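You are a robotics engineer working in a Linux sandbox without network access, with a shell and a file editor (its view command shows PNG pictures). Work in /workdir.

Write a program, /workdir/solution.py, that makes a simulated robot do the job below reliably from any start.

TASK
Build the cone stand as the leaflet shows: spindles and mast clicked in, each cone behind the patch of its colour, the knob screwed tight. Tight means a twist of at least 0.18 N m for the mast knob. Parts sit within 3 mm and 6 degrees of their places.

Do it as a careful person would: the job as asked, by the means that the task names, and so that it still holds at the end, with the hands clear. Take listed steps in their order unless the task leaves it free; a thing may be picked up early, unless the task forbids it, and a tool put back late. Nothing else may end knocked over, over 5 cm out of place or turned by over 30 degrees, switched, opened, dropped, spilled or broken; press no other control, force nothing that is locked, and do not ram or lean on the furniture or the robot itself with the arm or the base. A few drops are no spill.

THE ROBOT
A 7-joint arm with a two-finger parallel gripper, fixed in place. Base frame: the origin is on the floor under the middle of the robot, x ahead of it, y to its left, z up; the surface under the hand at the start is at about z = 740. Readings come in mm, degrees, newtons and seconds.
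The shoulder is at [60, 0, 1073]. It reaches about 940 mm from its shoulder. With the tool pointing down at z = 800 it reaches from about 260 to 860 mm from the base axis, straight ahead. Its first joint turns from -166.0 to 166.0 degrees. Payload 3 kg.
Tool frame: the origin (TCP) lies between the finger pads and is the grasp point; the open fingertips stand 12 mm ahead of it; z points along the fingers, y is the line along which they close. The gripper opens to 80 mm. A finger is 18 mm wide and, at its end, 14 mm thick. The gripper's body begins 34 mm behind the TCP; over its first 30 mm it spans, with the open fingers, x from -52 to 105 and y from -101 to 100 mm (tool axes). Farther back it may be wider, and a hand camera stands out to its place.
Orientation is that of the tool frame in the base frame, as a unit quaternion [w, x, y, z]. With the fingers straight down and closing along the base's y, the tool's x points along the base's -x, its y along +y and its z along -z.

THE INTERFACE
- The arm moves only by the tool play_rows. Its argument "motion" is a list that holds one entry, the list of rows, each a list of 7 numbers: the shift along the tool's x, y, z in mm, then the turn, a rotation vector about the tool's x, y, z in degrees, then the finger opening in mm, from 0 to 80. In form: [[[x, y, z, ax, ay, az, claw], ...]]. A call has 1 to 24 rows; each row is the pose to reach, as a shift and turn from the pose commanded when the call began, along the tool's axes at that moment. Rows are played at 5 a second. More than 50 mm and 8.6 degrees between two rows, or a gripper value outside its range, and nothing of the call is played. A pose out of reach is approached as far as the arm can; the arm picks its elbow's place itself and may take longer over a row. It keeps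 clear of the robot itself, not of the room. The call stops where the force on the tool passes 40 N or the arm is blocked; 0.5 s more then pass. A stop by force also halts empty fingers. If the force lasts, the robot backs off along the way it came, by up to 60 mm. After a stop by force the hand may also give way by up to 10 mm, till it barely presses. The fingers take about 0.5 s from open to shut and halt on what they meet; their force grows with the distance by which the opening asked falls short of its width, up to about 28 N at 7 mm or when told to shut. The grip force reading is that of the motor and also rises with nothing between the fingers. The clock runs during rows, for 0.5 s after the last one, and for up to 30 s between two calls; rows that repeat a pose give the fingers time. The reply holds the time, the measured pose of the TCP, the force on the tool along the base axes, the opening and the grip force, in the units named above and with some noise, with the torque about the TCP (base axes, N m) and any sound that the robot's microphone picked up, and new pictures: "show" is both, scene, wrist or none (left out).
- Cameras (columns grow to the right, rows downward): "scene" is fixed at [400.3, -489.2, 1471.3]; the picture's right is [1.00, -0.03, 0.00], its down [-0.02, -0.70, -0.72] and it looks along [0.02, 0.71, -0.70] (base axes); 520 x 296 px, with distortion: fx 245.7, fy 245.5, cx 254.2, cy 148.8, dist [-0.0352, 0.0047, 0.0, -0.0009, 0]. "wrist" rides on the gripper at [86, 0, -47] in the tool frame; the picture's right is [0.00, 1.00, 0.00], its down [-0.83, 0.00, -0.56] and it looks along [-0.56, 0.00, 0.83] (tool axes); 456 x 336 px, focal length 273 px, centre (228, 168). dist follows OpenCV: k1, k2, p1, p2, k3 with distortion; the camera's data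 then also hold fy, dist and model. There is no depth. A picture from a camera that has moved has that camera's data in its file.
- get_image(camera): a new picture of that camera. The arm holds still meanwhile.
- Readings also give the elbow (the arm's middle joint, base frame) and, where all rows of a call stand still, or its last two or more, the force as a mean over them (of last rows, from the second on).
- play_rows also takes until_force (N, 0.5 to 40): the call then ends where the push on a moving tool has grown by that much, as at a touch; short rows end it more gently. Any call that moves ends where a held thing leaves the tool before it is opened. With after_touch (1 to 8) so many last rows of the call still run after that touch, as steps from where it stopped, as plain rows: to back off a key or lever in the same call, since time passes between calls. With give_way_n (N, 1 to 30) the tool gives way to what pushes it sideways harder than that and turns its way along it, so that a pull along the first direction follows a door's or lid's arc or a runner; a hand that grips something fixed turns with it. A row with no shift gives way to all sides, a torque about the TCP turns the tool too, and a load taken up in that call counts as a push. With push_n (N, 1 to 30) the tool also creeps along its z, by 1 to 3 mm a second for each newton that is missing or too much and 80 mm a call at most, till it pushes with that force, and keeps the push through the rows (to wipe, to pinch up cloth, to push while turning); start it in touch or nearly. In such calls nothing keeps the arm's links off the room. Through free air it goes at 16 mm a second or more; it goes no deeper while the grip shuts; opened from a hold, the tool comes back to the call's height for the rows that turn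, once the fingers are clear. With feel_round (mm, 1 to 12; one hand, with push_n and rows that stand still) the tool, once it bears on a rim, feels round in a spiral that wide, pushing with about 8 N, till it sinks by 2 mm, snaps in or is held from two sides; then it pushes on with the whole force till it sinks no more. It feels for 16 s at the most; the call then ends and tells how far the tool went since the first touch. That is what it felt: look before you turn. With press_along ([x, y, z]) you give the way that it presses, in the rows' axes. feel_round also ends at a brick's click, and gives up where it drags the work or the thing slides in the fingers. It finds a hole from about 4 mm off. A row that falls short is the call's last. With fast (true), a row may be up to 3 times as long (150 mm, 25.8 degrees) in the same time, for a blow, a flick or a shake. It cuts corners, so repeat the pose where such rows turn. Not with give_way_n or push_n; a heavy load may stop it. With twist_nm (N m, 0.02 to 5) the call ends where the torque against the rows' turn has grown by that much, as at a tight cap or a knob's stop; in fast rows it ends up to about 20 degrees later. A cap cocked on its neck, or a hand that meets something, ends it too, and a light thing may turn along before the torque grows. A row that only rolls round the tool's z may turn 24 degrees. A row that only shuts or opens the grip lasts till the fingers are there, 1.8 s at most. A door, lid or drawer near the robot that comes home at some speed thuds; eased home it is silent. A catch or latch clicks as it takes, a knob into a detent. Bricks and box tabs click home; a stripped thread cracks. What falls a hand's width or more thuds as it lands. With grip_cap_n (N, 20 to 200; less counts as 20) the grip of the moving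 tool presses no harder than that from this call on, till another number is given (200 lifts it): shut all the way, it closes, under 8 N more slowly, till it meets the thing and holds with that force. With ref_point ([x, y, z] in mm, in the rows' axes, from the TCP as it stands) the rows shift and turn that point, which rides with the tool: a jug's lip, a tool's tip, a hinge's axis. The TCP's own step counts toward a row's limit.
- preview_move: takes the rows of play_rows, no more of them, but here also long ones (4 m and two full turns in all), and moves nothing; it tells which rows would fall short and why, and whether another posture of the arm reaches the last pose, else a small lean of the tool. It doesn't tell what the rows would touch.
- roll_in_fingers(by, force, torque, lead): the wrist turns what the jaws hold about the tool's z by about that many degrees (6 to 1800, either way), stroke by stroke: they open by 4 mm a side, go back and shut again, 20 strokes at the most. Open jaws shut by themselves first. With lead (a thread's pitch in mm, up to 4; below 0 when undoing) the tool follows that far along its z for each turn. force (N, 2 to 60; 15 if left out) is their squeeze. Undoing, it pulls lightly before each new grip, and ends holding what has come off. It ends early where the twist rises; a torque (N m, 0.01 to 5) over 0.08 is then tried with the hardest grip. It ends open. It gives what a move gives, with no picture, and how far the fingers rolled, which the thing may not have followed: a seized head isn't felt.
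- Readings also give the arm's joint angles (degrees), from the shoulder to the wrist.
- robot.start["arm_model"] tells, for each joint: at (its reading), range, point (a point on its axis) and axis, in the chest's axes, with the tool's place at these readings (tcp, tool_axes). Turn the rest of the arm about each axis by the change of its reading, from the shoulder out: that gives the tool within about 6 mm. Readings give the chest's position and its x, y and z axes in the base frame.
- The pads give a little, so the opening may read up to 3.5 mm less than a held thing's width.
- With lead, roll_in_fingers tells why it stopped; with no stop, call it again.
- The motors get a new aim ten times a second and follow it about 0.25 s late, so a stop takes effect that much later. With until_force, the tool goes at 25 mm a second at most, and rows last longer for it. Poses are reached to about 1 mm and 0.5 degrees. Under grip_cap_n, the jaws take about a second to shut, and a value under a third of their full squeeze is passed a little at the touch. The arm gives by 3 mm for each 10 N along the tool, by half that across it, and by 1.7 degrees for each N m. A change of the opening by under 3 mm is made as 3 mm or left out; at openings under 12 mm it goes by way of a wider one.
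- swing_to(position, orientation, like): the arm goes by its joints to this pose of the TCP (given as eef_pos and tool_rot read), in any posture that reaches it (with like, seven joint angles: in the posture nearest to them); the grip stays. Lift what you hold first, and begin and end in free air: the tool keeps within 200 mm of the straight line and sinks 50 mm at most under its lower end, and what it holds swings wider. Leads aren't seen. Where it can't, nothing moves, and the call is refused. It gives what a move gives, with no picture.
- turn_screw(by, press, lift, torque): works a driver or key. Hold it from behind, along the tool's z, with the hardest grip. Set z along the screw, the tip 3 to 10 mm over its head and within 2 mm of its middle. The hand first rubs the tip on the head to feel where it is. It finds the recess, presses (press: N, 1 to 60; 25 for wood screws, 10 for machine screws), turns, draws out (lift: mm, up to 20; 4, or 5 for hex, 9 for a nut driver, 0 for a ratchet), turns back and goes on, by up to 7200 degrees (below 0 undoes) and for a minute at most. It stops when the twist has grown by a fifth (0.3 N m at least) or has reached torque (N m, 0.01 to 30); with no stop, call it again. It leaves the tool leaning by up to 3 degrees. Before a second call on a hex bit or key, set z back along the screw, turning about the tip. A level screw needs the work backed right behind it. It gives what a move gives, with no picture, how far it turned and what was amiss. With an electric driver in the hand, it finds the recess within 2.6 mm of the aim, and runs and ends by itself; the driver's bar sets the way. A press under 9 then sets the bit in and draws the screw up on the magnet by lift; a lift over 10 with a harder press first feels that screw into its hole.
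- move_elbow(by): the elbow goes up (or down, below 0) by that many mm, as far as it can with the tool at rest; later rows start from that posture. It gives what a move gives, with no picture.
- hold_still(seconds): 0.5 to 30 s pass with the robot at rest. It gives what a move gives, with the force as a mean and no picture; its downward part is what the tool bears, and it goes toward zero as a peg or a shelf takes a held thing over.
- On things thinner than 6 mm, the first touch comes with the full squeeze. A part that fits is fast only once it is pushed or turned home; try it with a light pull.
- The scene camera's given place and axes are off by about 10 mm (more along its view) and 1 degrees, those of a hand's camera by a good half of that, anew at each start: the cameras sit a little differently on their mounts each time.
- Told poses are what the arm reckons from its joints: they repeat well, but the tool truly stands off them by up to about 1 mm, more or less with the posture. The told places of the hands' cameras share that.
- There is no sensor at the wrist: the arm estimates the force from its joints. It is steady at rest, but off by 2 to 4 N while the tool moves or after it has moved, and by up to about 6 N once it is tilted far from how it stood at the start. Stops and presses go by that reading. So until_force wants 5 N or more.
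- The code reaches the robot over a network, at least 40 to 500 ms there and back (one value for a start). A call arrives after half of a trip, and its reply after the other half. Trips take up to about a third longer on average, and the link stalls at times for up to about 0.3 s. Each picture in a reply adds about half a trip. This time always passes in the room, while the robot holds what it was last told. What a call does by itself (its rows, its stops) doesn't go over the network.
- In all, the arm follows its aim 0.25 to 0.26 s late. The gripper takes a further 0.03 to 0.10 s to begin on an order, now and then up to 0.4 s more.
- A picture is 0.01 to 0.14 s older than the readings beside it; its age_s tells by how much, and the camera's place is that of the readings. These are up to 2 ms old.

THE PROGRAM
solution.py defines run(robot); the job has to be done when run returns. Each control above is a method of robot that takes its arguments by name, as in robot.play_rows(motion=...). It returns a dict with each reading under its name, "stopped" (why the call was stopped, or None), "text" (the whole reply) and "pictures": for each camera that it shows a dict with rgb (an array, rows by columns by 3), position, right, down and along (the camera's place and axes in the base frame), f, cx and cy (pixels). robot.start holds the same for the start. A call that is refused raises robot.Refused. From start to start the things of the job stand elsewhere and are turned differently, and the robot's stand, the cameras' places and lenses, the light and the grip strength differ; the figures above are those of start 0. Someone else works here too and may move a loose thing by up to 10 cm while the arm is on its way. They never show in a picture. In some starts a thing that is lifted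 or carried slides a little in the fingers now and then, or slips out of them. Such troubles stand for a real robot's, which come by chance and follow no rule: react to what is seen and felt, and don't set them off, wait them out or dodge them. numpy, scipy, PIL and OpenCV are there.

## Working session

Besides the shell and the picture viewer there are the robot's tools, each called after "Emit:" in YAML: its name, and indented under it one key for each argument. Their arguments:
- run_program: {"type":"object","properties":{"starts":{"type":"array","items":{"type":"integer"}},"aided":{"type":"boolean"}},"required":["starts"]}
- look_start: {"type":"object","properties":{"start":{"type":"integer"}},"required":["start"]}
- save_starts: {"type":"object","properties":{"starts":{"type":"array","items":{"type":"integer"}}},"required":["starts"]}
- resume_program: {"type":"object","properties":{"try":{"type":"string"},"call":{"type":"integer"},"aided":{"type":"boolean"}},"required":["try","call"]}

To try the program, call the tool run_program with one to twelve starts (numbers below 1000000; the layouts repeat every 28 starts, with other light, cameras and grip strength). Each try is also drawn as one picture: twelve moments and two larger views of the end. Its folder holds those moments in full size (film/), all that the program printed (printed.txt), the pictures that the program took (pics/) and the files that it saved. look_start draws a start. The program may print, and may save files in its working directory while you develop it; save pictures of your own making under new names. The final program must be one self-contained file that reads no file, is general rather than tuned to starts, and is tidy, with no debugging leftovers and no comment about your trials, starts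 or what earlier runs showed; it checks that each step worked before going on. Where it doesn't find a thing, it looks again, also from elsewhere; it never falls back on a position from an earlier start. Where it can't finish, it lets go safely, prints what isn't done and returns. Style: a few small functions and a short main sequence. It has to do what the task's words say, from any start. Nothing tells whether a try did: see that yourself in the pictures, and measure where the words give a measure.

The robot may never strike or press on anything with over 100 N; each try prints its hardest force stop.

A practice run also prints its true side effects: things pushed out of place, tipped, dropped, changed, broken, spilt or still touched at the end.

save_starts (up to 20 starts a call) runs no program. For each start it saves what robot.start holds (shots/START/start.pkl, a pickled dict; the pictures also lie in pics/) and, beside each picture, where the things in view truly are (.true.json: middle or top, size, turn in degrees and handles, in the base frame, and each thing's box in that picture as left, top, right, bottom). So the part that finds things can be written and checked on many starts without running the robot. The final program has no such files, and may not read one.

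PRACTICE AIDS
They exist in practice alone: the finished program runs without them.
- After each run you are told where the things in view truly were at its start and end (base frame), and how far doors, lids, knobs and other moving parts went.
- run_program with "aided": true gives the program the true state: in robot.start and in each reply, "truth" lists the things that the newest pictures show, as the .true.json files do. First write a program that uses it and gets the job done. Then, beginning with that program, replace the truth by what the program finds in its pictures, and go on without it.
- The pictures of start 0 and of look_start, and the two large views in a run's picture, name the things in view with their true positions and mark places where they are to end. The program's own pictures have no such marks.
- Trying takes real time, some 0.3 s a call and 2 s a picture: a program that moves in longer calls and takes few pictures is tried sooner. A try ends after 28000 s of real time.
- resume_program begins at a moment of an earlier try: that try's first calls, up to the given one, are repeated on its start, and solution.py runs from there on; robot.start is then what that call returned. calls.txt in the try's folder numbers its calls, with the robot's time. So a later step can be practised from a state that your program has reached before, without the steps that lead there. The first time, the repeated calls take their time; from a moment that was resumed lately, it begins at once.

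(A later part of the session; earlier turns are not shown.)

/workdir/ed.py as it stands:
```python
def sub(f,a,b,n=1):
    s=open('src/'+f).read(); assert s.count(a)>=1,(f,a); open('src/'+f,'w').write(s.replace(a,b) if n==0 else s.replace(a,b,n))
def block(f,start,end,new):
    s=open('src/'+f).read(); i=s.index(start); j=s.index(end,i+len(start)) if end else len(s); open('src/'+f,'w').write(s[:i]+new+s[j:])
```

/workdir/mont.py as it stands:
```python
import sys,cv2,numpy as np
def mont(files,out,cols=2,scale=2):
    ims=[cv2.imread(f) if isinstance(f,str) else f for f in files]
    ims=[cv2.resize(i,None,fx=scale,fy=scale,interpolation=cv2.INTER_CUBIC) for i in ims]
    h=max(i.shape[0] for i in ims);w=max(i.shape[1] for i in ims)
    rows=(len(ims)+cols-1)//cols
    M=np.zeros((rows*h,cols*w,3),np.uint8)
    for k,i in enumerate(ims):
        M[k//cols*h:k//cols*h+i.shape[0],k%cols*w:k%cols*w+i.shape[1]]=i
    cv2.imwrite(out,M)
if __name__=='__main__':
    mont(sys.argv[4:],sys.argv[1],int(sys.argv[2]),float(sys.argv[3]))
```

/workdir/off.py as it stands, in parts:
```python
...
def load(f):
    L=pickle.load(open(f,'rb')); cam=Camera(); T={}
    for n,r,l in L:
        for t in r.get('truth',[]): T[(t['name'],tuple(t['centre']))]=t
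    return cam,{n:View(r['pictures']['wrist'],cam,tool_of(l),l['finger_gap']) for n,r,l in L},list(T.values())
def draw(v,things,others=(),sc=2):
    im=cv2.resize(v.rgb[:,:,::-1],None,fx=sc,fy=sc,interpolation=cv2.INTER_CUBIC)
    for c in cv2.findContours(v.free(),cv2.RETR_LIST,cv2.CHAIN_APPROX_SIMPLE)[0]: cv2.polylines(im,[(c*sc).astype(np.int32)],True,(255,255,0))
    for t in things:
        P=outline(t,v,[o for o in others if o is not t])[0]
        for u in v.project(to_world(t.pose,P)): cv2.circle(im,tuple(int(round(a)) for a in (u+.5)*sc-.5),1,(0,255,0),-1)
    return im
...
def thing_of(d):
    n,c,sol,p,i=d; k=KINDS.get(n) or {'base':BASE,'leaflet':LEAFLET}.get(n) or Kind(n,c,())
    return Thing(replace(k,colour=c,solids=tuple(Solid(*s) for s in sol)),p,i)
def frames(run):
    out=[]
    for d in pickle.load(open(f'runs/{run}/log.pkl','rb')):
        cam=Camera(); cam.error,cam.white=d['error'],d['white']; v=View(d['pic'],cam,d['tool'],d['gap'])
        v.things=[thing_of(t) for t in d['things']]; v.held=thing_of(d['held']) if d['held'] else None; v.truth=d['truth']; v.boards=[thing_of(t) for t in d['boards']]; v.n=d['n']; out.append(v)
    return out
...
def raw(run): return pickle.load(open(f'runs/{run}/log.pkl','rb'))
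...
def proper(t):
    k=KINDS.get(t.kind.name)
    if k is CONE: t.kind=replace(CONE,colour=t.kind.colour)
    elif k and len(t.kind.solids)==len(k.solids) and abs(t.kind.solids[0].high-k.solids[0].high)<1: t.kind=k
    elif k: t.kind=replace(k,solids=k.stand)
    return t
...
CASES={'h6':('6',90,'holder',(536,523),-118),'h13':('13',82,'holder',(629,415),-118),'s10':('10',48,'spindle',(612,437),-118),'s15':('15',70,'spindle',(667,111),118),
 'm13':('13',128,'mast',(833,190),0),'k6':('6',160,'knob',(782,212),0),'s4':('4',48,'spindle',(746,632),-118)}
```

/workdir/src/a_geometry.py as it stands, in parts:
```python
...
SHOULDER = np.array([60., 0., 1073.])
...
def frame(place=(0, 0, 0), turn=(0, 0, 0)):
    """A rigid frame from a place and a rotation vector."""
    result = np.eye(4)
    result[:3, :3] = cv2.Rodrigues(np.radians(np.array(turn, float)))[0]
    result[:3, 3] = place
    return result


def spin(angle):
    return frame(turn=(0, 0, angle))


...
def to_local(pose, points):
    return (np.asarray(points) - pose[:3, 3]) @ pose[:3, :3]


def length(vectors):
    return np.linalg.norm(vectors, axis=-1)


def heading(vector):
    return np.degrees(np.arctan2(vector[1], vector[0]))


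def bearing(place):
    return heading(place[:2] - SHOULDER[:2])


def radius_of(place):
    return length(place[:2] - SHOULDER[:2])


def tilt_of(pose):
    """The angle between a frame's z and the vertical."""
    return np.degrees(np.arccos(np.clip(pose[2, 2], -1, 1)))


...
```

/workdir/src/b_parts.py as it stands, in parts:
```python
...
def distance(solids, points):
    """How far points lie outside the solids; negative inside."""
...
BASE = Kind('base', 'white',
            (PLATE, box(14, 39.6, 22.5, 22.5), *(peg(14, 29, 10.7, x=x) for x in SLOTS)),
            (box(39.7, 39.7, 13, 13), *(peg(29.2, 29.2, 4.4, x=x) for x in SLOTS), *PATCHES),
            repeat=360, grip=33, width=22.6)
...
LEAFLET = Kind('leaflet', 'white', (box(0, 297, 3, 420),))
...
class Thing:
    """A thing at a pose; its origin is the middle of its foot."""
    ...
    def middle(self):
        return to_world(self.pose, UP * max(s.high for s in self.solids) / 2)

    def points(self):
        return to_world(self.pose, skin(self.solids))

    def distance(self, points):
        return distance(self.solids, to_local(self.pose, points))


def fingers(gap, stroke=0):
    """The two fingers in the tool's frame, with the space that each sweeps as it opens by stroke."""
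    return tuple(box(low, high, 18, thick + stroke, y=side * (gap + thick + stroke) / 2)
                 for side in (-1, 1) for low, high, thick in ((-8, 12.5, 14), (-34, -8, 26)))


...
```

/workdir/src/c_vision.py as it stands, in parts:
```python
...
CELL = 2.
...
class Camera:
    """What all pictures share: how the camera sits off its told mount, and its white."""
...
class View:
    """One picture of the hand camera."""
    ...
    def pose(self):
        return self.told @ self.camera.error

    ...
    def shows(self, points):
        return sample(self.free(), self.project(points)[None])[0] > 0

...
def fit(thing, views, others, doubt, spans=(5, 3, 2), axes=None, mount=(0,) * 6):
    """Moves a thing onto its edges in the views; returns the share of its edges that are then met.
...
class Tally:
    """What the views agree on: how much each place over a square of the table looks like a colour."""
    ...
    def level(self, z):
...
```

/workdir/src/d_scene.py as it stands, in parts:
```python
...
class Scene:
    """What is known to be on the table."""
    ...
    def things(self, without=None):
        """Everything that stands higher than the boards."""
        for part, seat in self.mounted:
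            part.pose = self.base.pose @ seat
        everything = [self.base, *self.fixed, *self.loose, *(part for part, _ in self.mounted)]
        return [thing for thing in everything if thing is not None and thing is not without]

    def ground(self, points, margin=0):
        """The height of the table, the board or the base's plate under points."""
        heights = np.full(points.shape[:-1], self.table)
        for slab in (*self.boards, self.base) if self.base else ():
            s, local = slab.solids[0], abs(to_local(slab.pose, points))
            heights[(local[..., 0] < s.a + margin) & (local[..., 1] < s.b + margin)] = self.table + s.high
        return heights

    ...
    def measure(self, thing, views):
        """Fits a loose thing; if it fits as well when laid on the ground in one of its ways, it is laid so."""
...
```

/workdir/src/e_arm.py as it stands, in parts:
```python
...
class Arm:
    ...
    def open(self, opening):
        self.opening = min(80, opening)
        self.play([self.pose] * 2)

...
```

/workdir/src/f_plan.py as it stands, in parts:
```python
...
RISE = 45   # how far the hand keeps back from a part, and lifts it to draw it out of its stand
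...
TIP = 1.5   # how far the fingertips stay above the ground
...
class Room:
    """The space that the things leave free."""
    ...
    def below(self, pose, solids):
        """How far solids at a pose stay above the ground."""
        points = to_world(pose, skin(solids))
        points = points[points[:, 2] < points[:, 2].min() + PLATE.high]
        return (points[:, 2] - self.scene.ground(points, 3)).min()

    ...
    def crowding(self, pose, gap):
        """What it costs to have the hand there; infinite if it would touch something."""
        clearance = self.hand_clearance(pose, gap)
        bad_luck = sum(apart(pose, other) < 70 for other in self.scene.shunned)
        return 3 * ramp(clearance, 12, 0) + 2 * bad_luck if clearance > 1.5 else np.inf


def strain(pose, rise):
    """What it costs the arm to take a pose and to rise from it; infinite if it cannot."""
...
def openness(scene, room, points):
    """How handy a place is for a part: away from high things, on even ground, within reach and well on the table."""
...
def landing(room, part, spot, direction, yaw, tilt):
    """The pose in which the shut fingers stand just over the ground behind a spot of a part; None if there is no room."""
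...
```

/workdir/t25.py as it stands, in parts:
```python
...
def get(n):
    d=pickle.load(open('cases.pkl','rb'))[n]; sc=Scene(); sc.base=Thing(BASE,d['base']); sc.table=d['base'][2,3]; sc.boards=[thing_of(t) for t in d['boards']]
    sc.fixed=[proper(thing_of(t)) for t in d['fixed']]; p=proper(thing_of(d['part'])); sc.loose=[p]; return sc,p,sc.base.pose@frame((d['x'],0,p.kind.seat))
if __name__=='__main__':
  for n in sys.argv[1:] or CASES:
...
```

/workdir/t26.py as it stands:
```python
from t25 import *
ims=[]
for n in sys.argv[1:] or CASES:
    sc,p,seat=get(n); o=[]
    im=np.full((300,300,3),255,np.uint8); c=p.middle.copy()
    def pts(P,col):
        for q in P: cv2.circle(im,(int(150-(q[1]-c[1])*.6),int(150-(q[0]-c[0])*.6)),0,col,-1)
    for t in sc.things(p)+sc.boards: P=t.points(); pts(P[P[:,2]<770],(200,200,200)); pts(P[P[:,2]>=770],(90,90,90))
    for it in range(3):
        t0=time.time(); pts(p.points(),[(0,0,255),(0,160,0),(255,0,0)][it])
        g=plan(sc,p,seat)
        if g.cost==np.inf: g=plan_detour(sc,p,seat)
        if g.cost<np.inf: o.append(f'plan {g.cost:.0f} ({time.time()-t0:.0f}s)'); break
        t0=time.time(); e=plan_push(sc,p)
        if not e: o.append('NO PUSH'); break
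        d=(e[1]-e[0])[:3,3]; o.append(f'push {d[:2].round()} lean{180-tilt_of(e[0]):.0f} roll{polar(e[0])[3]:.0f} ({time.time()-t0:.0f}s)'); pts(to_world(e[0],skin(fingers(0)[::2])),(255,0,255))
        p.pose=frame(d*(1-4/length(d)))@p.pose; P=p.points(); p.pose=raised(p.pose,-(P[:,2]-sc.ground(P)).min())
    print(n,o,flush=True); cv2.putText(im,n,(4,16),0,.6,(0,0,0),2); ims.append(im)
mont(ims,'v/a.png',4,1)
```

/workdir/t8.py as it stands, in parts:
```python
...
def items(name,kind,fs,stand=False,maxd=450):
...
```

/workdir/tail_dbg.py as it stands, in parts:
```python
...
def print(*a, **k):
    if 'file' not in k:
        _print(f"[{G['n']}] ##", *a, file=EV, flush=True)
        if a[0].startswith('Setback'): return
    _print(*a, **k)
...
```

```bash
cd /workdir && export OMP_NUM_THREADS=1 && ls runs | tr '\n' ' ' && ls shots | tr '\n' ' ' && ls scenes | tr '\n' ' ' && cat > t28.py <<'E'
from off import *
for run in sys.argv[1:]:
    F=frames(run); k=next(i for i,v in enumerate(F) if len(v.things)>5); ref=F[k]
    T={}
    for v in F[:k]:
        for t in v.truth or []:
            if 'leaflet' in t['name']: T=t
    print(run,{a:b for a,b in T.items() if a!='box'}, 'base',ref.things[0].middle,round(heading(ref.things[0].pose[:3,0])),[ (t.middle,round(heading(t.pose[:3,0]))) for t in ref.things if t.kind.name=='leaflet'])
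E
python3 t28.py 018_start3 018_start4 018_start5 018_start6 017_start7
```

```text
002_start1 004_start0 005_start1 006_start1 007_start1 008_start1 009_start1 010_start1 011_start14 011_start16 011_start17 011_start20 011_start22 011_start4 011_start7 011_start8 012_start0 012_start12 012_start14 012_start16 012_start17 012_start18 012_start2 012_start20 012_start22 012_start25 012_start7 012_start8 013_start1 013_start20 014_start1 014_start20 015_start10 015_start2 015_start3 015_start5 015_start6 015_start9 016_start1 017_start1 017_start14 017_start16 017_start2 017_start20 017_start7 017_start8 017_start9 018_start0 018_start10 018_start11 018_start12 018_start13 018_start15 018_start3 018_start4 018_start5 018_start6 0 1 10 11 12 13 14 15 16 17 18 19 2 20 21 22 23 24 25 26 27 28 29 3 32 4 5 6 7 8 9 0.pkl 14.pkl 16.pkl 17.pkl 18.pkl 2.pkl 20.pkl 22.pkl 25.pkl 8.pkl 018_start3 {} base [682.66 329.95 760.57] 67 []
018_start4 {} base [660.05 322.86 760.06] 57 []
018_start5 {} base [712.18 182.64 759.34] 9 [(array([637.26, 649.68, 868.14]), 31)]
018_start6 {} base [604.85 391.19 760.55] -32 []
017_start7 {} base [775.44 322.4  760.26] 33 []
```

```bash
cd /workdir && export OMP_NUM_THREADS=1 && python3 - <<'E'
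import json,glob,numpy as np
for s in range(28):
    T={}
    for f in glob.glob(f'shots/{s}/**/*.true.json',recursive=True):
        d=json.load(open(f)); d=d if isinstance(d,list) else d.get('things',d)
        for t in d: T.setdefault(t['name'],t)
    if s==0: print([ (k,{a:b for a,b in v.items() if a!='box'}) for k,v in T.items() if 'base' in k or 'leaf' in k or 'sheet' in k], list(T))
    L=[v for k,v in T.items() if 'leaf' in k or 'sheet' in k]
    print(s,[(l.get('centre'),l.get('turn',l.get('yaw')),l.get('tilt')) for l in L], T.get('cone stand base',{}).get('centre'))
E
```

```text
[('cone stand base', {'name': 'cone stand base', 'centre': [694.0, 280.0, 760.0], 'size': [304.0, 100.0, 40.0], 'yaw': -127.0, 'tilt': 0, 'foot_top_z': [740.0, 780.0]})] ['cone stand base', 'cone dish', 'cone holder', 'overlock cone', 'thread guide bar', 'spindle']
0 [] [694.0, 280.0, 760.0]
1 [] [607.0, 258.0, 760.0]
2 [] [740.0, 224.0, 760.0]
3 [] [682.0, 329.0, 760.0]
4 [] [661.0, 321.0, 760.0]
5 [] [712.0, 182.0, 760.0]
6 [] [604.0, 392.0, 760.0]
7 [] [775.0, 323.0, 760.0]
8 [] [369.0, 584.0, 760.0]
9 [] [674.0, 301.0, 760.0]
10 [] [688.0, 163.0, 760.0]
11 [] [706.0, 316.0, 760.0]
12 [] [573.0, 139.0, 760.0]
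13 [] [667.0, 243.0, 760.0]
14 [] [739.0, 266.0, 760.0]
15 [] [655.0, 90.0, 760.0]
16 [] [515.0, 266.0, 760.0]
17 [] [727.0, 316.0, 760.0]
18 [] [704.0, 267.0, 760.0]
19 [] [610.0, 109.0, 760.0]
20 [] [592.0, 268.0, 760.0]
21 [] [677.0, 267.0, 760.0]
22 [] [762.0, 292.0, 760.0]
23 [] [665.0, 351.0, 760.0]
24 [] [688.0, 325.0, 760.0]
25 [] [740.0, 273.0, 760.0]
26 [] [652.0, 333.0, 760.0]
27 [] [632.0, 156.0, 760.0]
```

```bash
cd /workdir && export OMP_NUM_THREADS=1 && cat > t28.py <<'E'
from off import *
import os
# cache survey views per run: pickles small
def survey_of(run):
    f=f'scenes/sv_{run}.pkl'
    if not os.path.exists(f):
        L=raw(run); k=next(i for i,d in enumerate(L) if len(d['things'])>5)
        pickle.dump((L[:k],L[k]),open(f,'wb'))
    L,r=pickle.load(open(f,'rb')); cam=Camera(); cam.error,cam.white=r['error'],r['white']
    V=[View(d['pic'],cam,d['tool'],d['gap']) for d in L]
    sc=Scene(); sc.camera=cam; T=[proper(thing_of(t)) for t in r['things']]; sc.base=Thing(BASE,T[0].pose); sc.table=sc.base.pose[2,3]
    sc.boards=[thing_of(t) for t in r['boards']]; sc.loose=[t for t in T[1:] if t.kind.name!='leaflet']; sc.old=[t for t in T if t.kind.name=='leaflet']
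    return sc,V
RUNS=[os.path.basename(d) for d in sorted(glob.glob('runs/01[78]_*'))]
if __name__=='__main__':
  ims=[]
  for run in sys.argv[1:]:
    sc,V=survey_of(run); V=V[-20:-4]
    t=Tally(V,'white',sc.base.middle,750)
    im=np.dstack([t.level(sc.table+z) for z in (15,60,150)]); im=(im.clip(0,1)*255).astype(np.uint8)
    im=cv2.resize(im,None,fx=.5,fy=.5); cv2.putText(im,run,(4,16),0,.5,(0,0,255),1); ims.append(im)
  mont(ims,'v/a.png',3,1)
E
python3 t28.py 018_start3 018_start4 018_start5 018_start6 017_start7 018_start11
```

```text
(no output)
```

View /workdir/v/a.png

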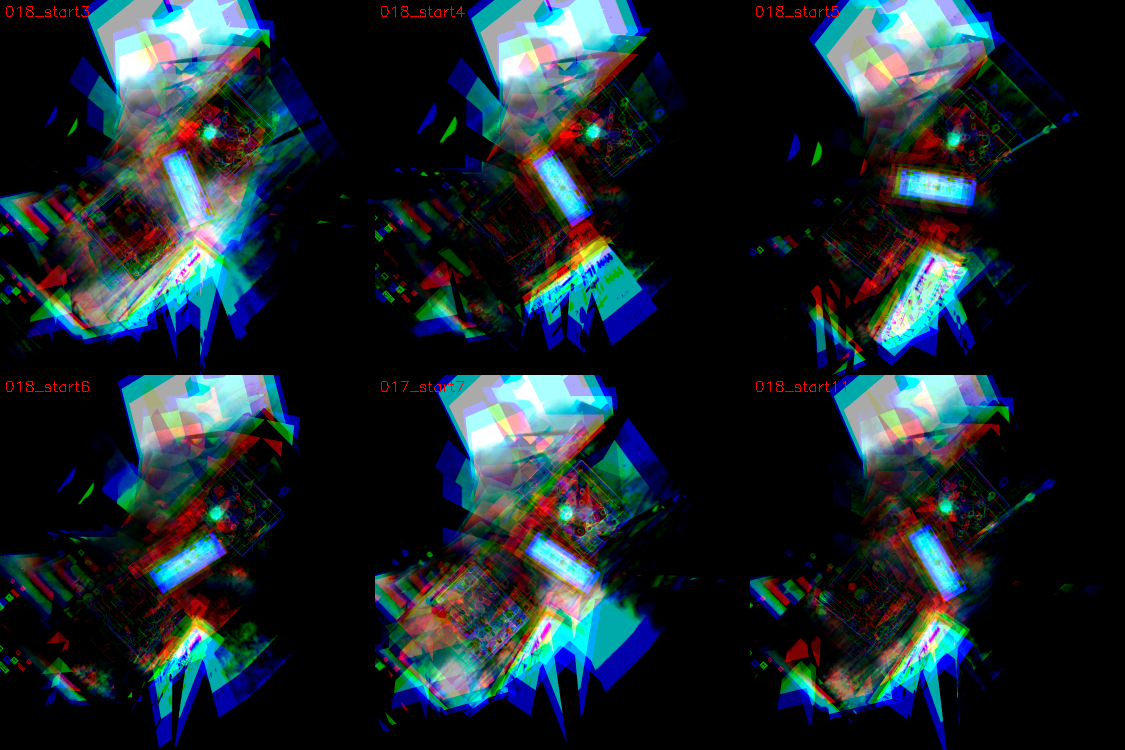

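```bash
cd /workdir && export OMP_NUM_THREADS=1 && cat > t29.py <<'E'
from t28 import *
ims=[]
for run in sys.argv[1:]:
    sc,V=survey_of(run); V=V[-20:-4]
    for k in (3,4,5,6):
        im=V[k].rgb[:,:,::-1].copy(); cv2.putText(im,f'{run}:{k}',(4,16),0,.6,(0,0,255),2); ims.append(im)
mont(ims,'v/a.png',4,.7)
E
python3 t29.py 018_start3 018_start4 018_start5 018_start6
```

```text
(no output)
```

View /workdir/v/a.png

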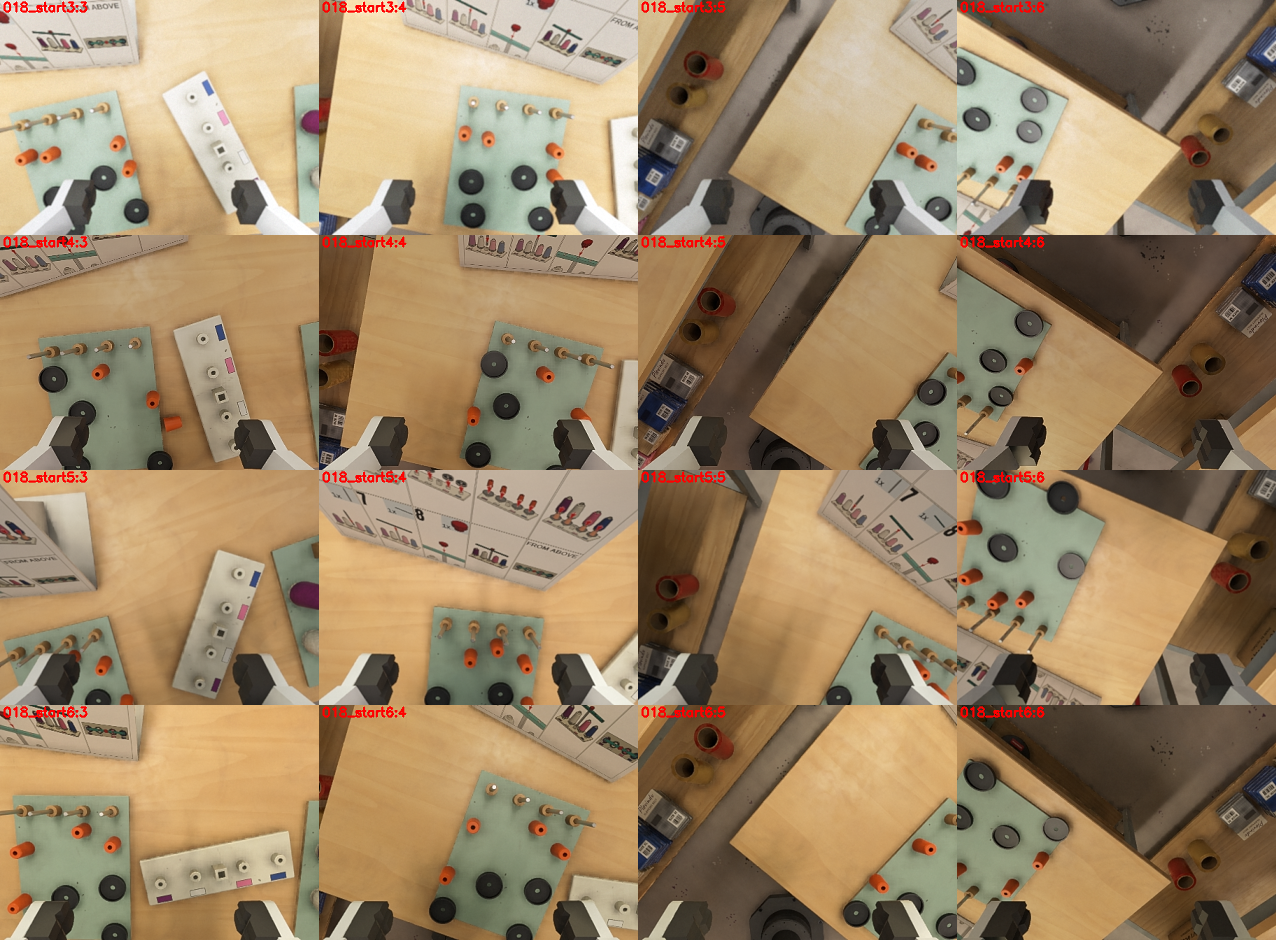

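```bash
cd /workdir && export OMP_NUM_THREADS=1 && cat > t29.py <<'E'
from t28 import *
def find_leaflet(self, views, radius, heights):
        tally, best = Tally(views, 'white', self.base.middle, radius), 0
        heights = np.array(heights)
        levels = [cv2.resize(tally.level(self.table + z), None, fx=.25, fy=.25, interpolation=cv2.INTER_AREA) for z in heights]
        cells = np.arange(-33, 34) * 4 * CELL
        grid = np.stack(np.meshgrid(cells, cells, heights), -1)
        places = tally.corner + 4 * CELL * (np.dstack(np.indices(levels[0].shape)[::-1]) + .4)
        near = np.min([length(places - thing.middle[:2]) for thing in self.things()], axis=0) < 330
        near &= length(places - SHOULDER[:2]) > 600
        out=[]
        for yaw in bearing(self.base.middle) + np.arange(-60, 91, 3):
            lean = spin(yaw) @ frame(turn=(0, 30, 0))
            behind, across, _ = np.moveaxis(to_local(lean, grid), -1, 0)
            sheet = (abs(behind) < 10) & (abs(across) < 205)
            around = (abs(behind) < 10) & (abs(abs(across) - 230) < 15) | (abs(behind + 35) < 10) & (abs(across) < 205) & (heights < 30)
            kernel = (sheet / sheet.sum() - around / around.sum()).astype(np.float32)
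            score = sum(cv2.filter2D(level, -1, kernel[..., k]) for k, level in enumerate(levels))
            leaflet = Thing(LEAFLET, frame((*places[near][score[near].argmax()], self.table)) @ lean)
            out.append((score[near].max(),leaflet, all(leaflet.distance(thing.points()).min() > 10 for thing in (self.base, *self.loose))))
        return out
ims=[]
for run in sys.argv[1:] or RUNS:
    sc,V=survey_of(run); V=V[-20:-4]
    out=find_leaflet(sc,V,750,(10,30,50,70))
    s,l,_=max((o for o in out if o[2]),key=lambda o:o[0]); p0=l.pose
    q=fit(l,V,[],(15,15,0,0,3,5),(20,14,10,7,5,3),axes=l.pose@frame(turn=(0,-30,0)))
    print(run,f'{s:.2f} q{q:.2f}',p0[:2,3],l.pose[:2,3],round(heading(l.pose[:3,1])-90)%360,round(tilt_of(l.pose)),[(o.pose[:2,3],round(heading(o.pose[:3,0]))) for o in sc.old], 'r',round(radius_of(l.pose[:3,3])))
    v=max(V,key=lambda v:v.shows(l.points()).mean()); im=draw(v,[l],sc=1); cv2.putText(im,run,(4,16),0,.6,(0,0,255),2); ims.append(im)
mont(ims,'v/a.png',5,.55)
E
python3 t29.py
```

```text
017_start1 0.71 q0.36 [484.55 663.82] [491.13 667.58] 42 24 [(array([484.55, 655.82]), 40)] r 795
017_start14 0.68 q0.33 [529.09 671.11] [531.98 676.65] 42 23 [(array([521.09, 663.11]), 42)] r 825
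017_start16 0.76 q0.34 [504.13 663.28] [505.16 676.48] 38 32 [(array([504.13, 655.28]), 42)] r 810
017_start2 0.77 q0.54 [609.62 621.25] [608.29 623.03] 56 33 [(array([601.62, 621.25]), 57)] r 830
017_start20 0.71 q0.61 [541.55 697.28] [536.77 700.68] 50 32 [(array([525.55, 689.28]), 45)] r 848
017_start7 0.49 q0.23 [628.64 695.6 ] [617.86 711.77] 27 36 [] r 904
017_start8 0.74 q0.38 [-58.44 805.43] [-68.09 817.14] 79 29 [(array([-50.44, 797.43]), 83)] r 827
017_start9 0.75 q0.42 [494.69 674.98] [494.26 684.32] 36 30 [(array([494.69, 666.98]), 38)] r 810
018_start0 0.74 q0.51 [610.42 636.93] [615.6 637. ] 42 23 [(array([610.42, 628.93]), 42)] r 845
018_start10 0.70 q0.52 [548.92 535.58] [554.33 545.88] 57 27 [(array([540.92, 535.58]), 54)] r 736
018_start11 0.57 q0.39 [607.26 697.56] [604.14 701.21] 29 35 [] r 888
018_start12 0.65 q0.42 [554.97 567.35] [555.35 567.63] 36 29 [(array([554.97, 559.35]), 36)] r 753
018_start13 0.72 q0.35 [480.48 607.1 ] [480.49 613.61] 38 31 [(array([472.48, 607.1 ]), 37)] r 744
018_start15 0.77 q0.43 [596.21 559.21] [595.3  571.62] 35 31 [(array([596.21, 559.21]), 39)] r 783
018_start3 0.37 q0.40 [591.86 727.15] [589.17 730.98] 37 27 [] r 902
018_start4 0.68 q0.68 [681.25 680.06] [682.79 689.21] 54 30 [] r 929
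018_start5 0.77 q0.40 [573.38 619.84] [572.86 625.8 ] 29 31 [(array([573.38, 611.84]), 31)] r 809
018_start6 0.60 q0.33 [562.05 764.39] [559.53 766.35] 38 30 [] r 915
```

View /workdir/v/a.png

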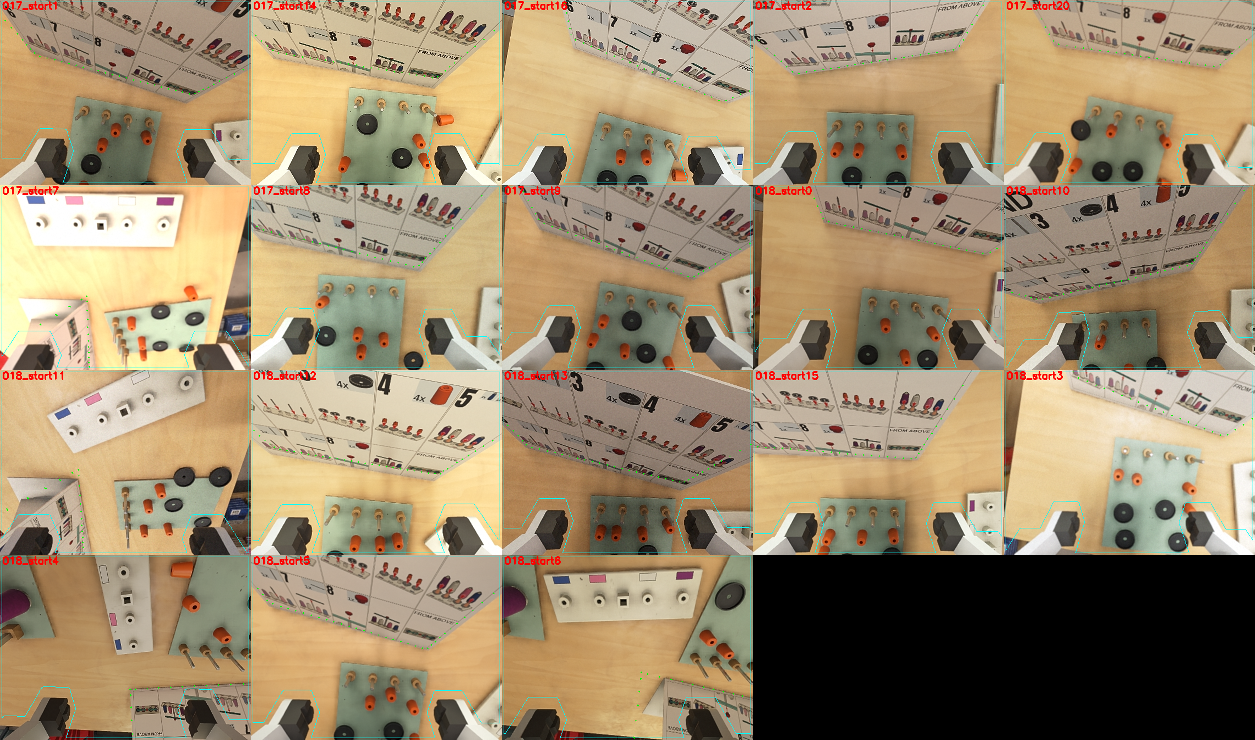

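```bash
cd /workdir && export OMP_NUM_THREADS=1 && cat > t30.py <<'E'
exec(open('t29.py').read().split('ims=[]')[0])
R=[]
for run in RUNS:
    sc,V=survey_of(run); V=V[-20:]
    out=find_leaflet(sc,V[:16],750,(10,30,50,70))
    s,l,_=max((o for o in out if o[2]),key=lambda o:o[0]); p0=l.pose; r=[]
    for t in (15,20,24,27,30,33,36):
        l.pose=p0@frame(turn=(0,t-30,0))
        r.append(fit(l,V,[],(15,15,0,0,0,5),(20,14,10,7,5,3),axes=p0@frame(turn=(0,-30,0))))
        if t==30: d=to_local(p0@frame(turn=(0,-30,0)),l.pose[:3,3]), heading(l.pose[:3,1])-heading(p0[:3,1])
    R.append(r); print(run,np.round(r,2),d)
print(np.mean(R,0))
E
python3 t30.py
```

```text
017_start1 [0.39 0.34 0.31 0.36 0.35 0.31 0.31] (array([ 3.95, -1.08,  0.  ]), np.float64(-0.29191401747490886))
017_start14 [0.4  0.37 0.26 0.39 0.4  0.31 0.37] (array([ 8.07, -9.47,  0.  ]), np.float64(-0.9036115772391327))
017_start16 [0.42 0.53 0.5  0.42 0.37 0.32 0.7 ] (array([10.07,  9.2 ,  0.  ]), np.float64(-4.032736651235325))
017_start2 [0.44 0.58 0.58 0.51 0.63 0.57 0.41] (array([1.84, 3.01, 0.  ]), np.float64(-0.580379152015098))
017_start20 [0.51 0.52 0.52 0.44 0.65 0.62 0.57] (array([-0.32,  5.01, -0.  ]), np.float64(-0.8432969113316346))
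017_start7 [0.15 0.15 0.26 0.21 0.2  0.28 0.27] (array([-3.32,  3.86, -0.  ]), np.float64(-2.904947300086107))
017_start8 [0.29 0.26 0.34 0.37 0.43 0.25 0.38] (array([9.14, 9.68, 0.  ]), np.float64(-3.9005830296719353))
017_start9 [0.27 0.26 0.36 0.34 0.41 0.39 0.34] (array([4.93, 7.83, 0.  ]), np.float64(-2.3265344386353064))
018_start0 [0.44 0.44 0.55 0.65 0.56 0.58 0.45] (array([ 3.71,  8.35, -0.  ]), np.float64(-0.2799280705608851))
018_start10 [0.42 0.39 0.4  0.43 0.41 0.42 0.43] (array([ 5.45,  2.85, -0.  ]), np.float64(-1.283931545681213))
018_start11 [0.34 0.31 0.31 0.31 0.27 0.39 0.32] (array([-0.33, -0.85,  0.  ]), np.float64(-2.4890420272644604))
018_start12 [0.31 0.37 0.37 0.33 0.38 0.32 0.3 ] (array([ 0.05, -0.04,  0.  ]), np.float64(-0.18596805919248993))
018_start13 [0.37 0.43 0.38 0.43 0.33 0.35 0.38] (array([4.49, 3.81, 0.  ]), np.float64(-0.8190158246170824))
018_start15 [0.32 0.26 0.35 0.37 0.42 0.42 0.38] (array([ 7.88, 10.81, -0.  ]), np.float64(-3.6651413937281063))
018_start3 [0.34 0.28 0.38 0.44 0.37 0.36 0.25] (array([0.14, 5.28, 0.  ]), np.float64(-5.9793817413113))
018_start4 [0.8  0.81 0.68 0.5  0.64 0.68 0.73] (array([ 8.9 ,  3.78, -0.  ]), np.float64(-0.47076575391582764))
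018_start5 [0.34 0.3  0.42 0.29 0.35 0.36 0.27] (array([ 7.31,  7.1 , -0.  ]), np.float64(-1.992248519281958))
018_start6 [0.24 0.26 0.23 0.26 0.29 0.3  0.28] (array([-0.04, -0.01, -0.  ]), np.float64(2.6919130731795207))
[0.38 0.38 0.4  0.39 0.41 0.4  0.4 ]
```

```bash
cd /workdir && export OMP_NUM_THREADS=1 && python3 - <<'E'
from ed import *
block('d_scene.py','    def find_leaflet(','    def measure(','''    def find_leaflet(self, views, radius):
        """Finds the leaflet, a white sheet that leans back, by its lower part, so that the hand can keep off it."""
        tally, heights, best = Tally(views, 'white', self.base.middle, radius), np.array([10, 30, 50, 70]), .25
        levels = [cv2.resize(tally.level(self.table + z), None, fx=.25, fy=.25, interpolation=cv2.INTER_AREA)
                  for z in heights]
        cells = np.arange(-33, 34) * 4 * CELL
        grid = np.stack(np.meshgrid(cells, cells, heights), -1)
        places = tally.corner + 4 * CELL * (np.dstack(np.indices(levels[0].shape)[::-1]) + .4)
        near = np.min([length(places - thing.middle[:2]) for thing in self.things()], axis=0) < 330
        near &= length(places - SHOULDER[:2]) > 600
        for yaw in bearing(self.base.middle) + np.arange(-60, 91, 3):
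            lean = spin(yaw) @ frame(turn=(0, 30, 0))
            behind, across, _ = np.moveaxis(to_local(lean, grid), -1, 0)
            sheet = (abs(behind) < 10) & (abs(across) < 205)
            beside = (abs(behind) < 10) & (abs(abs(across) - 230) < 15)
            around = beside | (abs(behind + 35) < 10) & (abs(across) < 205) & (heights < 30)
            kernel = (sheet / sheet.sum() - around / around.sum()).astype(np.float32)
            score = sum(cv2.filter2D(level, -1, kernel[..., k]) for k, level in enumerate(levels))[near]
            leaflet = Thing(LEAFLET, frame((*places[near][score.argmax()], self.table)) @ lean)
            if score.max() > best and all(leaflet.distance(thing.points()).min() > 10
                                          for thing in (self.base, *self.loose)):
                best, self.fixed = score.max(), [leaflet]

''')
E
cat > t30.py <<'E'
from t28 import *
for run in RUNS:
    sc,V=survey_of(run); sc.find_leaflet(V[-20:-4],750)
    print(run[2:],[(l.pose[:2,3].round(),round(heading(l.pose[:3,0]))) for l in sc.fixed],end='; ')
E
python3 t30.py; echo; cat t27.py
```

```text
7_start1 [(array([485., 664.]), 40)]; 7_start14 [(array([529., 671.]), 42)]; 7_start16 [(array([504., 663.]), 42)]; 7_start2 [(array([610., 621.]), 57)]; 7_start20 [(array([542., 697.]), 51)]; 7_start7 [(array([629., 696.]), 30)]; 7_start8 [(array([-58., 805.]), 83)]; 7_start9 [(array([495., 675.]), 38)]; 8_start0 [(array([610., 637.]), 42)]; 8_start10 [(array([549., 536.]), 57)]; 8_start11 [(array([607., 698.]), 32)]; 8_start12 [(array([555., 567.]), 36)]; 8_start13 [(array([480., 607.]), 40)]; 8_start15 [(array([596., 559.]), 39)]; 8_start3 [(array([592., 727.]), 43)]; 8_start4 [(array([681., 680.]), 55)]; 8_start5 [(array([573., 620.]), 31)]; 8_start6 [(array([562.,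 764.]), 36)]; 
from t25 import *
for n in sys.argv[1:] or CASES:
    scene,part,seat=get(n); room,points=Room(scene,part),part.points(); tight=min(2,room.beside(part.pose,part.solids))-2; print('==',n,round(openness(scene,room,points)),[t.kind.name for t in scene.fixed].count('leaflet'))
    for angle in heading(part.pose[:3,2])+np.arange(0,360,90):
        direction,across=spin(angle)[:3,:2].T
        shifts=list(takewhile(lambda shift: room.beside(frame(shift)@part.pose,part.solids)>tight and (points[:,2]-scene.ground(points+shift)).min()>-4,np.arange(10,141,10)[:,None]*direction))
        gains=[openness(scene,room,points+s)-openness(scene,room,points)-length(s)/10 for s in shifts]
        k=sum(landing(room,part,points.mean(0)+sh*np.ptp(points@across)*across,direction,angle+yaw,t) is not None for sh,yaw,t in product((0,-.35,.35),range(0,360,45),(0,20,40)))
        print(f'  {angle%360:.0f}',np.round(gains[::2]).astype(int),'landings',k)
```

```bash
cd /workdir && export OMP_NUM_THREADS=1 && cat > t31.py <<'E'
from t25 import *
from collections import Counter
for n in sys.argv[1:] or CASES:
    scene,part,seat=get(n); room,points=Room(scene,part),part.points(); tight=min(2,room.beside(part.pose,part.solids))-2
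    print('==',n,part.middle,f'T{tilt_of(part.pose):.0f} r{radius_of(part.middle):.0f}',round(openness(scene,room,points)),[t.kind.name for t in scene.fixed].count('leaflet'),sorted([(round(float(t.distance(points).min())),t.kind.name) for t in scene.things(part)+scene.boards])[:4])
    for angle in heading(part.pose[:3,2])+np.arange(0,360,90):
        direction,across=spin(angle)[:3,:2].T
        shifts=list(takewhile(lambda shift: room.beside(frame(shift)@part.pose,part.solids)>tight and (points[:,2]-scene.ground(points+shift)).min()>-4,np.arange(10,141,10)[:,None]*direction))
        gains=[openness(scene,room,points+s)-openness(scene,room,points)-length(s)/10 for s in shifts]
        C=Counter()
        if max(gains,default=0)>5:
          for sh,yaw,t in product((0,-.35,.35),range(0,360,45),(0,20,-20,40,-40)):
            pose=landing(room,part,points.mean(0)+sh*np.ptp(points@across)*across,direction,angle+yaw,t)
            if pose is None: C['noland']+=1; continue
            C['strain' if strain(pose,RISE)==np.inf else 'crowd' if room.crowding(pose,0)==np.inf else 'below' if room.below(frame(14*direction)@pose,fingers(0))<TIP else f'ok{round(strain(pose,RISE)+room.crowding(pose,0))}']+=1
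        print(f'  {(angle-bearing(part.middle))%360:.0f}',np.round(gains[::2]).astype(int),dict(C))
E
python3 t31.py
```

```text
== h6 [535.99 523.35 753.19] T96 r707 120 0 [(5, 'base'), (15, 'board'), (27, 'dish'), (51, 'spindle')]
  216 [] {}
  306 [13 34 44 46 51 60 50] {'noland': 108, 'ok3': 1, 'crowd': 4, 'strain': 6, 'ok4': 1}
  36 [13 22] {'noland': 111, 'crowd': 3, 'strain': 6}
  126 [-12] {}
== h13 [629.51 415.35 753.13] T96 r705 59 1 [(15, 'leaflet'), (35, 'board'), (41, 'base'), (64, 'dish')]
  227 [16 39] {'noland': 120}
  317 [ -3  -4  -5  -6  -6 -16 -33] {}
  47 [ -18  -51  -83  -97 -115 -136 -170] {}
  137 [  3   0 -10] {}
== s10 [612.41 437.85 744.58] T90 r705 86 1 [(19, 'leaflet'), (23, 'board'), (44, 'spindle'), (69, 'spindle')]
  120 [ 0 -3 -6] {}
  210 [5] {'noland': 116, 'ok3': 2, 'crowd': 2}
  300 [ -5 -18 -30 -43 -56 -65 -65] {}
  30 [ -18  -59  -99 -123 -151 -187 -227] {}
== s15 [667.5  111.19 759.22] T90 r618 95 1 [(0, 'base'), (17, 'spindle'), (57, 'spindle'), (82, 'spindle')]
  101 [ -5  -6  10  26  51  79 100] {'noland': 120}
  191 [] {}
  281 [ 6  5 11 26 30 10 -5] {'noland': 109, 'below': 5, 'crowd': 6}
  11 [-9] {}
== m13 [833.7  189.84 746.66] T90 r797 36 1 [(10, 'base'), (12, 'board'), (25, 'mast'), (40, 'dish')]
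  293 [-2 -3 -1 -2] {}
  23 [  11   -2  -23  -44  -74 -115 -156] {'noland': 118, 'strain': 2}
  113 [ 1  4 13 19 25 25 30] {'noland': 111, 'strain': 9}
  203 [-6] {}
== k6 [782.   212.21 761.19] T51 r753 110 0 [(-1, 'board'), (12, 'cone'), (79, 'base'), (86, 'mast')]
  133 [ -4  -5   1 -20 -45 -53 -54] {}
  223 [ 9 26 43 61 79 89 87] {'noland': 120}
  313 [ 3 13 21 21 22 24 21] {'noland': 118, 'crowd': 1, 'strain': 1}
  43 [-10] {}
== s4 [745.9  632.18 744.28] T90 r933 -97 0 [(114, 'board'), (135, 'spindle'), (140, 'spindle'), (151, 'base')]
  107 [ 4 12 19 27 33 39 45] {'strain': 54, 'noland': 66}
  197 [ 18  55  91 128 164 154] {'strain': 40, 'noland': 80}
  287 [ -6 -19 -32 -45 -59 -73 -88] {}
  17 [ -20  -61 -102 -142 -183 -224 -265] {}
```

```bash
cd /workdir && export OMP_NUM_THREADS=1 && python3 t25.py; sed -i 's/^im=np.full((300,300,3)/im=np.full((300,300,3)/' t26.py; python3 t26.py
```

```text
== h6 [535.99 523.35 753.19] T96 r707 [(5, 'base'), (15, 'board'), (27, 'dish'), (51, 'spindle')]
   z8 lean4 palm/wrist/fing/strip/reach [16.6 28.  30.  15.2 23.6] cost inf roll 215
   z8 lean1 palm/wrist/fing/strip/reach [14.  28.  30.  14.5 28.3] cost inf roll 215
== h13 [629.51 415.35 753.13] T96 r705 [(15, 'leaflet'), (35, 'board'), (41, 'base'), (64, 'dish')]
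   z25 lean6 palm/wrist/fing/strip/reach [-2.9 28.  20.7 15.  36.6] cost inf roll 48
   z25 lean1 palm/wrist/fing/strip/reach [-3.  28.  22.1 15.  32.9] cost inf roll 48
== s10 [612.41 437.85 744.58] T90 r705 [(19, 'leaflet'), (23, 'board'), (44, 'spindle'), (69, 'spindle')]
   z68 lean30 palm/wrist/fing/strip/reach [-16.   28.   10.    0.8  46.8] cost inf roll 118
   z68 lean25 palm/wrist/fing/strip/reach [-16.   28.   10.    1.   45.5] cost inf roll 118
== s15 [667.5  111.19 759.22] T90 r618 [(0, 'base'), (17, 'spindle'), (57, 'spindle'), (82, 'spindle')]
   z68 lean55 palm/wrist/fing/strip/reach [ 3.2 28.   1.1  0.8 57.9] cost inf roll 99
   z68 lean50 palm/wrist/fing/strip/reach [ 0.5 28.   0.6  0.8 59.3] cost inf roll 99
== m13 [833.7  189.84 746.66] T90 r797 [(10, 'base'), (12, 'board'), (25, 'mast'), (40, 'dish')]
   z155 lean25 palm/wrist/fing/strip/reach [-3.1  5.9 20.4 -2.   1.4] cost inf roll 117
   z155 lean20 palm/wrist/fing/strip/reach [-4.4 13.1 22.7 -2.  -0.2] cost inf roll -63
== k6 [782.   212.21 761.19] T51 r753 [(-1, 'board'), (12, 'cone'), (79, 'base'), (86, 'mast')]
   z11 lean29 palm/wrist/fing/strip/reach [-10.7  28.   -5.    8.2 -10.6] cost inf roll 133
   z11 lean29 palm/wrist/fing/strip/reach [-10.7  28.   -5.    8.2 -10.6] cost inf roll -47
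== s4 [745.9  632.18 744.28] T90 r933 [(114, 'board'), (135, 'spindle'), (140, 'spindle'), (151, 'base')]
   z68 lean40 palm/wrist/fing/strip/reach [  7.5  28.   30.    0.2 -36.2] cost inf roll 105
   z68 lean40 palm/wrist/fing/strip/reach [-27.2  28.   30.    0.2 -36.2] cost inf roll -75
h6 ['NO PUSH']
h13 ['NO PUSH']
s10 ['NO PUSH']
s15 ['NO PUSH']
m13 ['NO PUSH']
k6 ['NO PUSH']
s4 ['NO PUSH']
```

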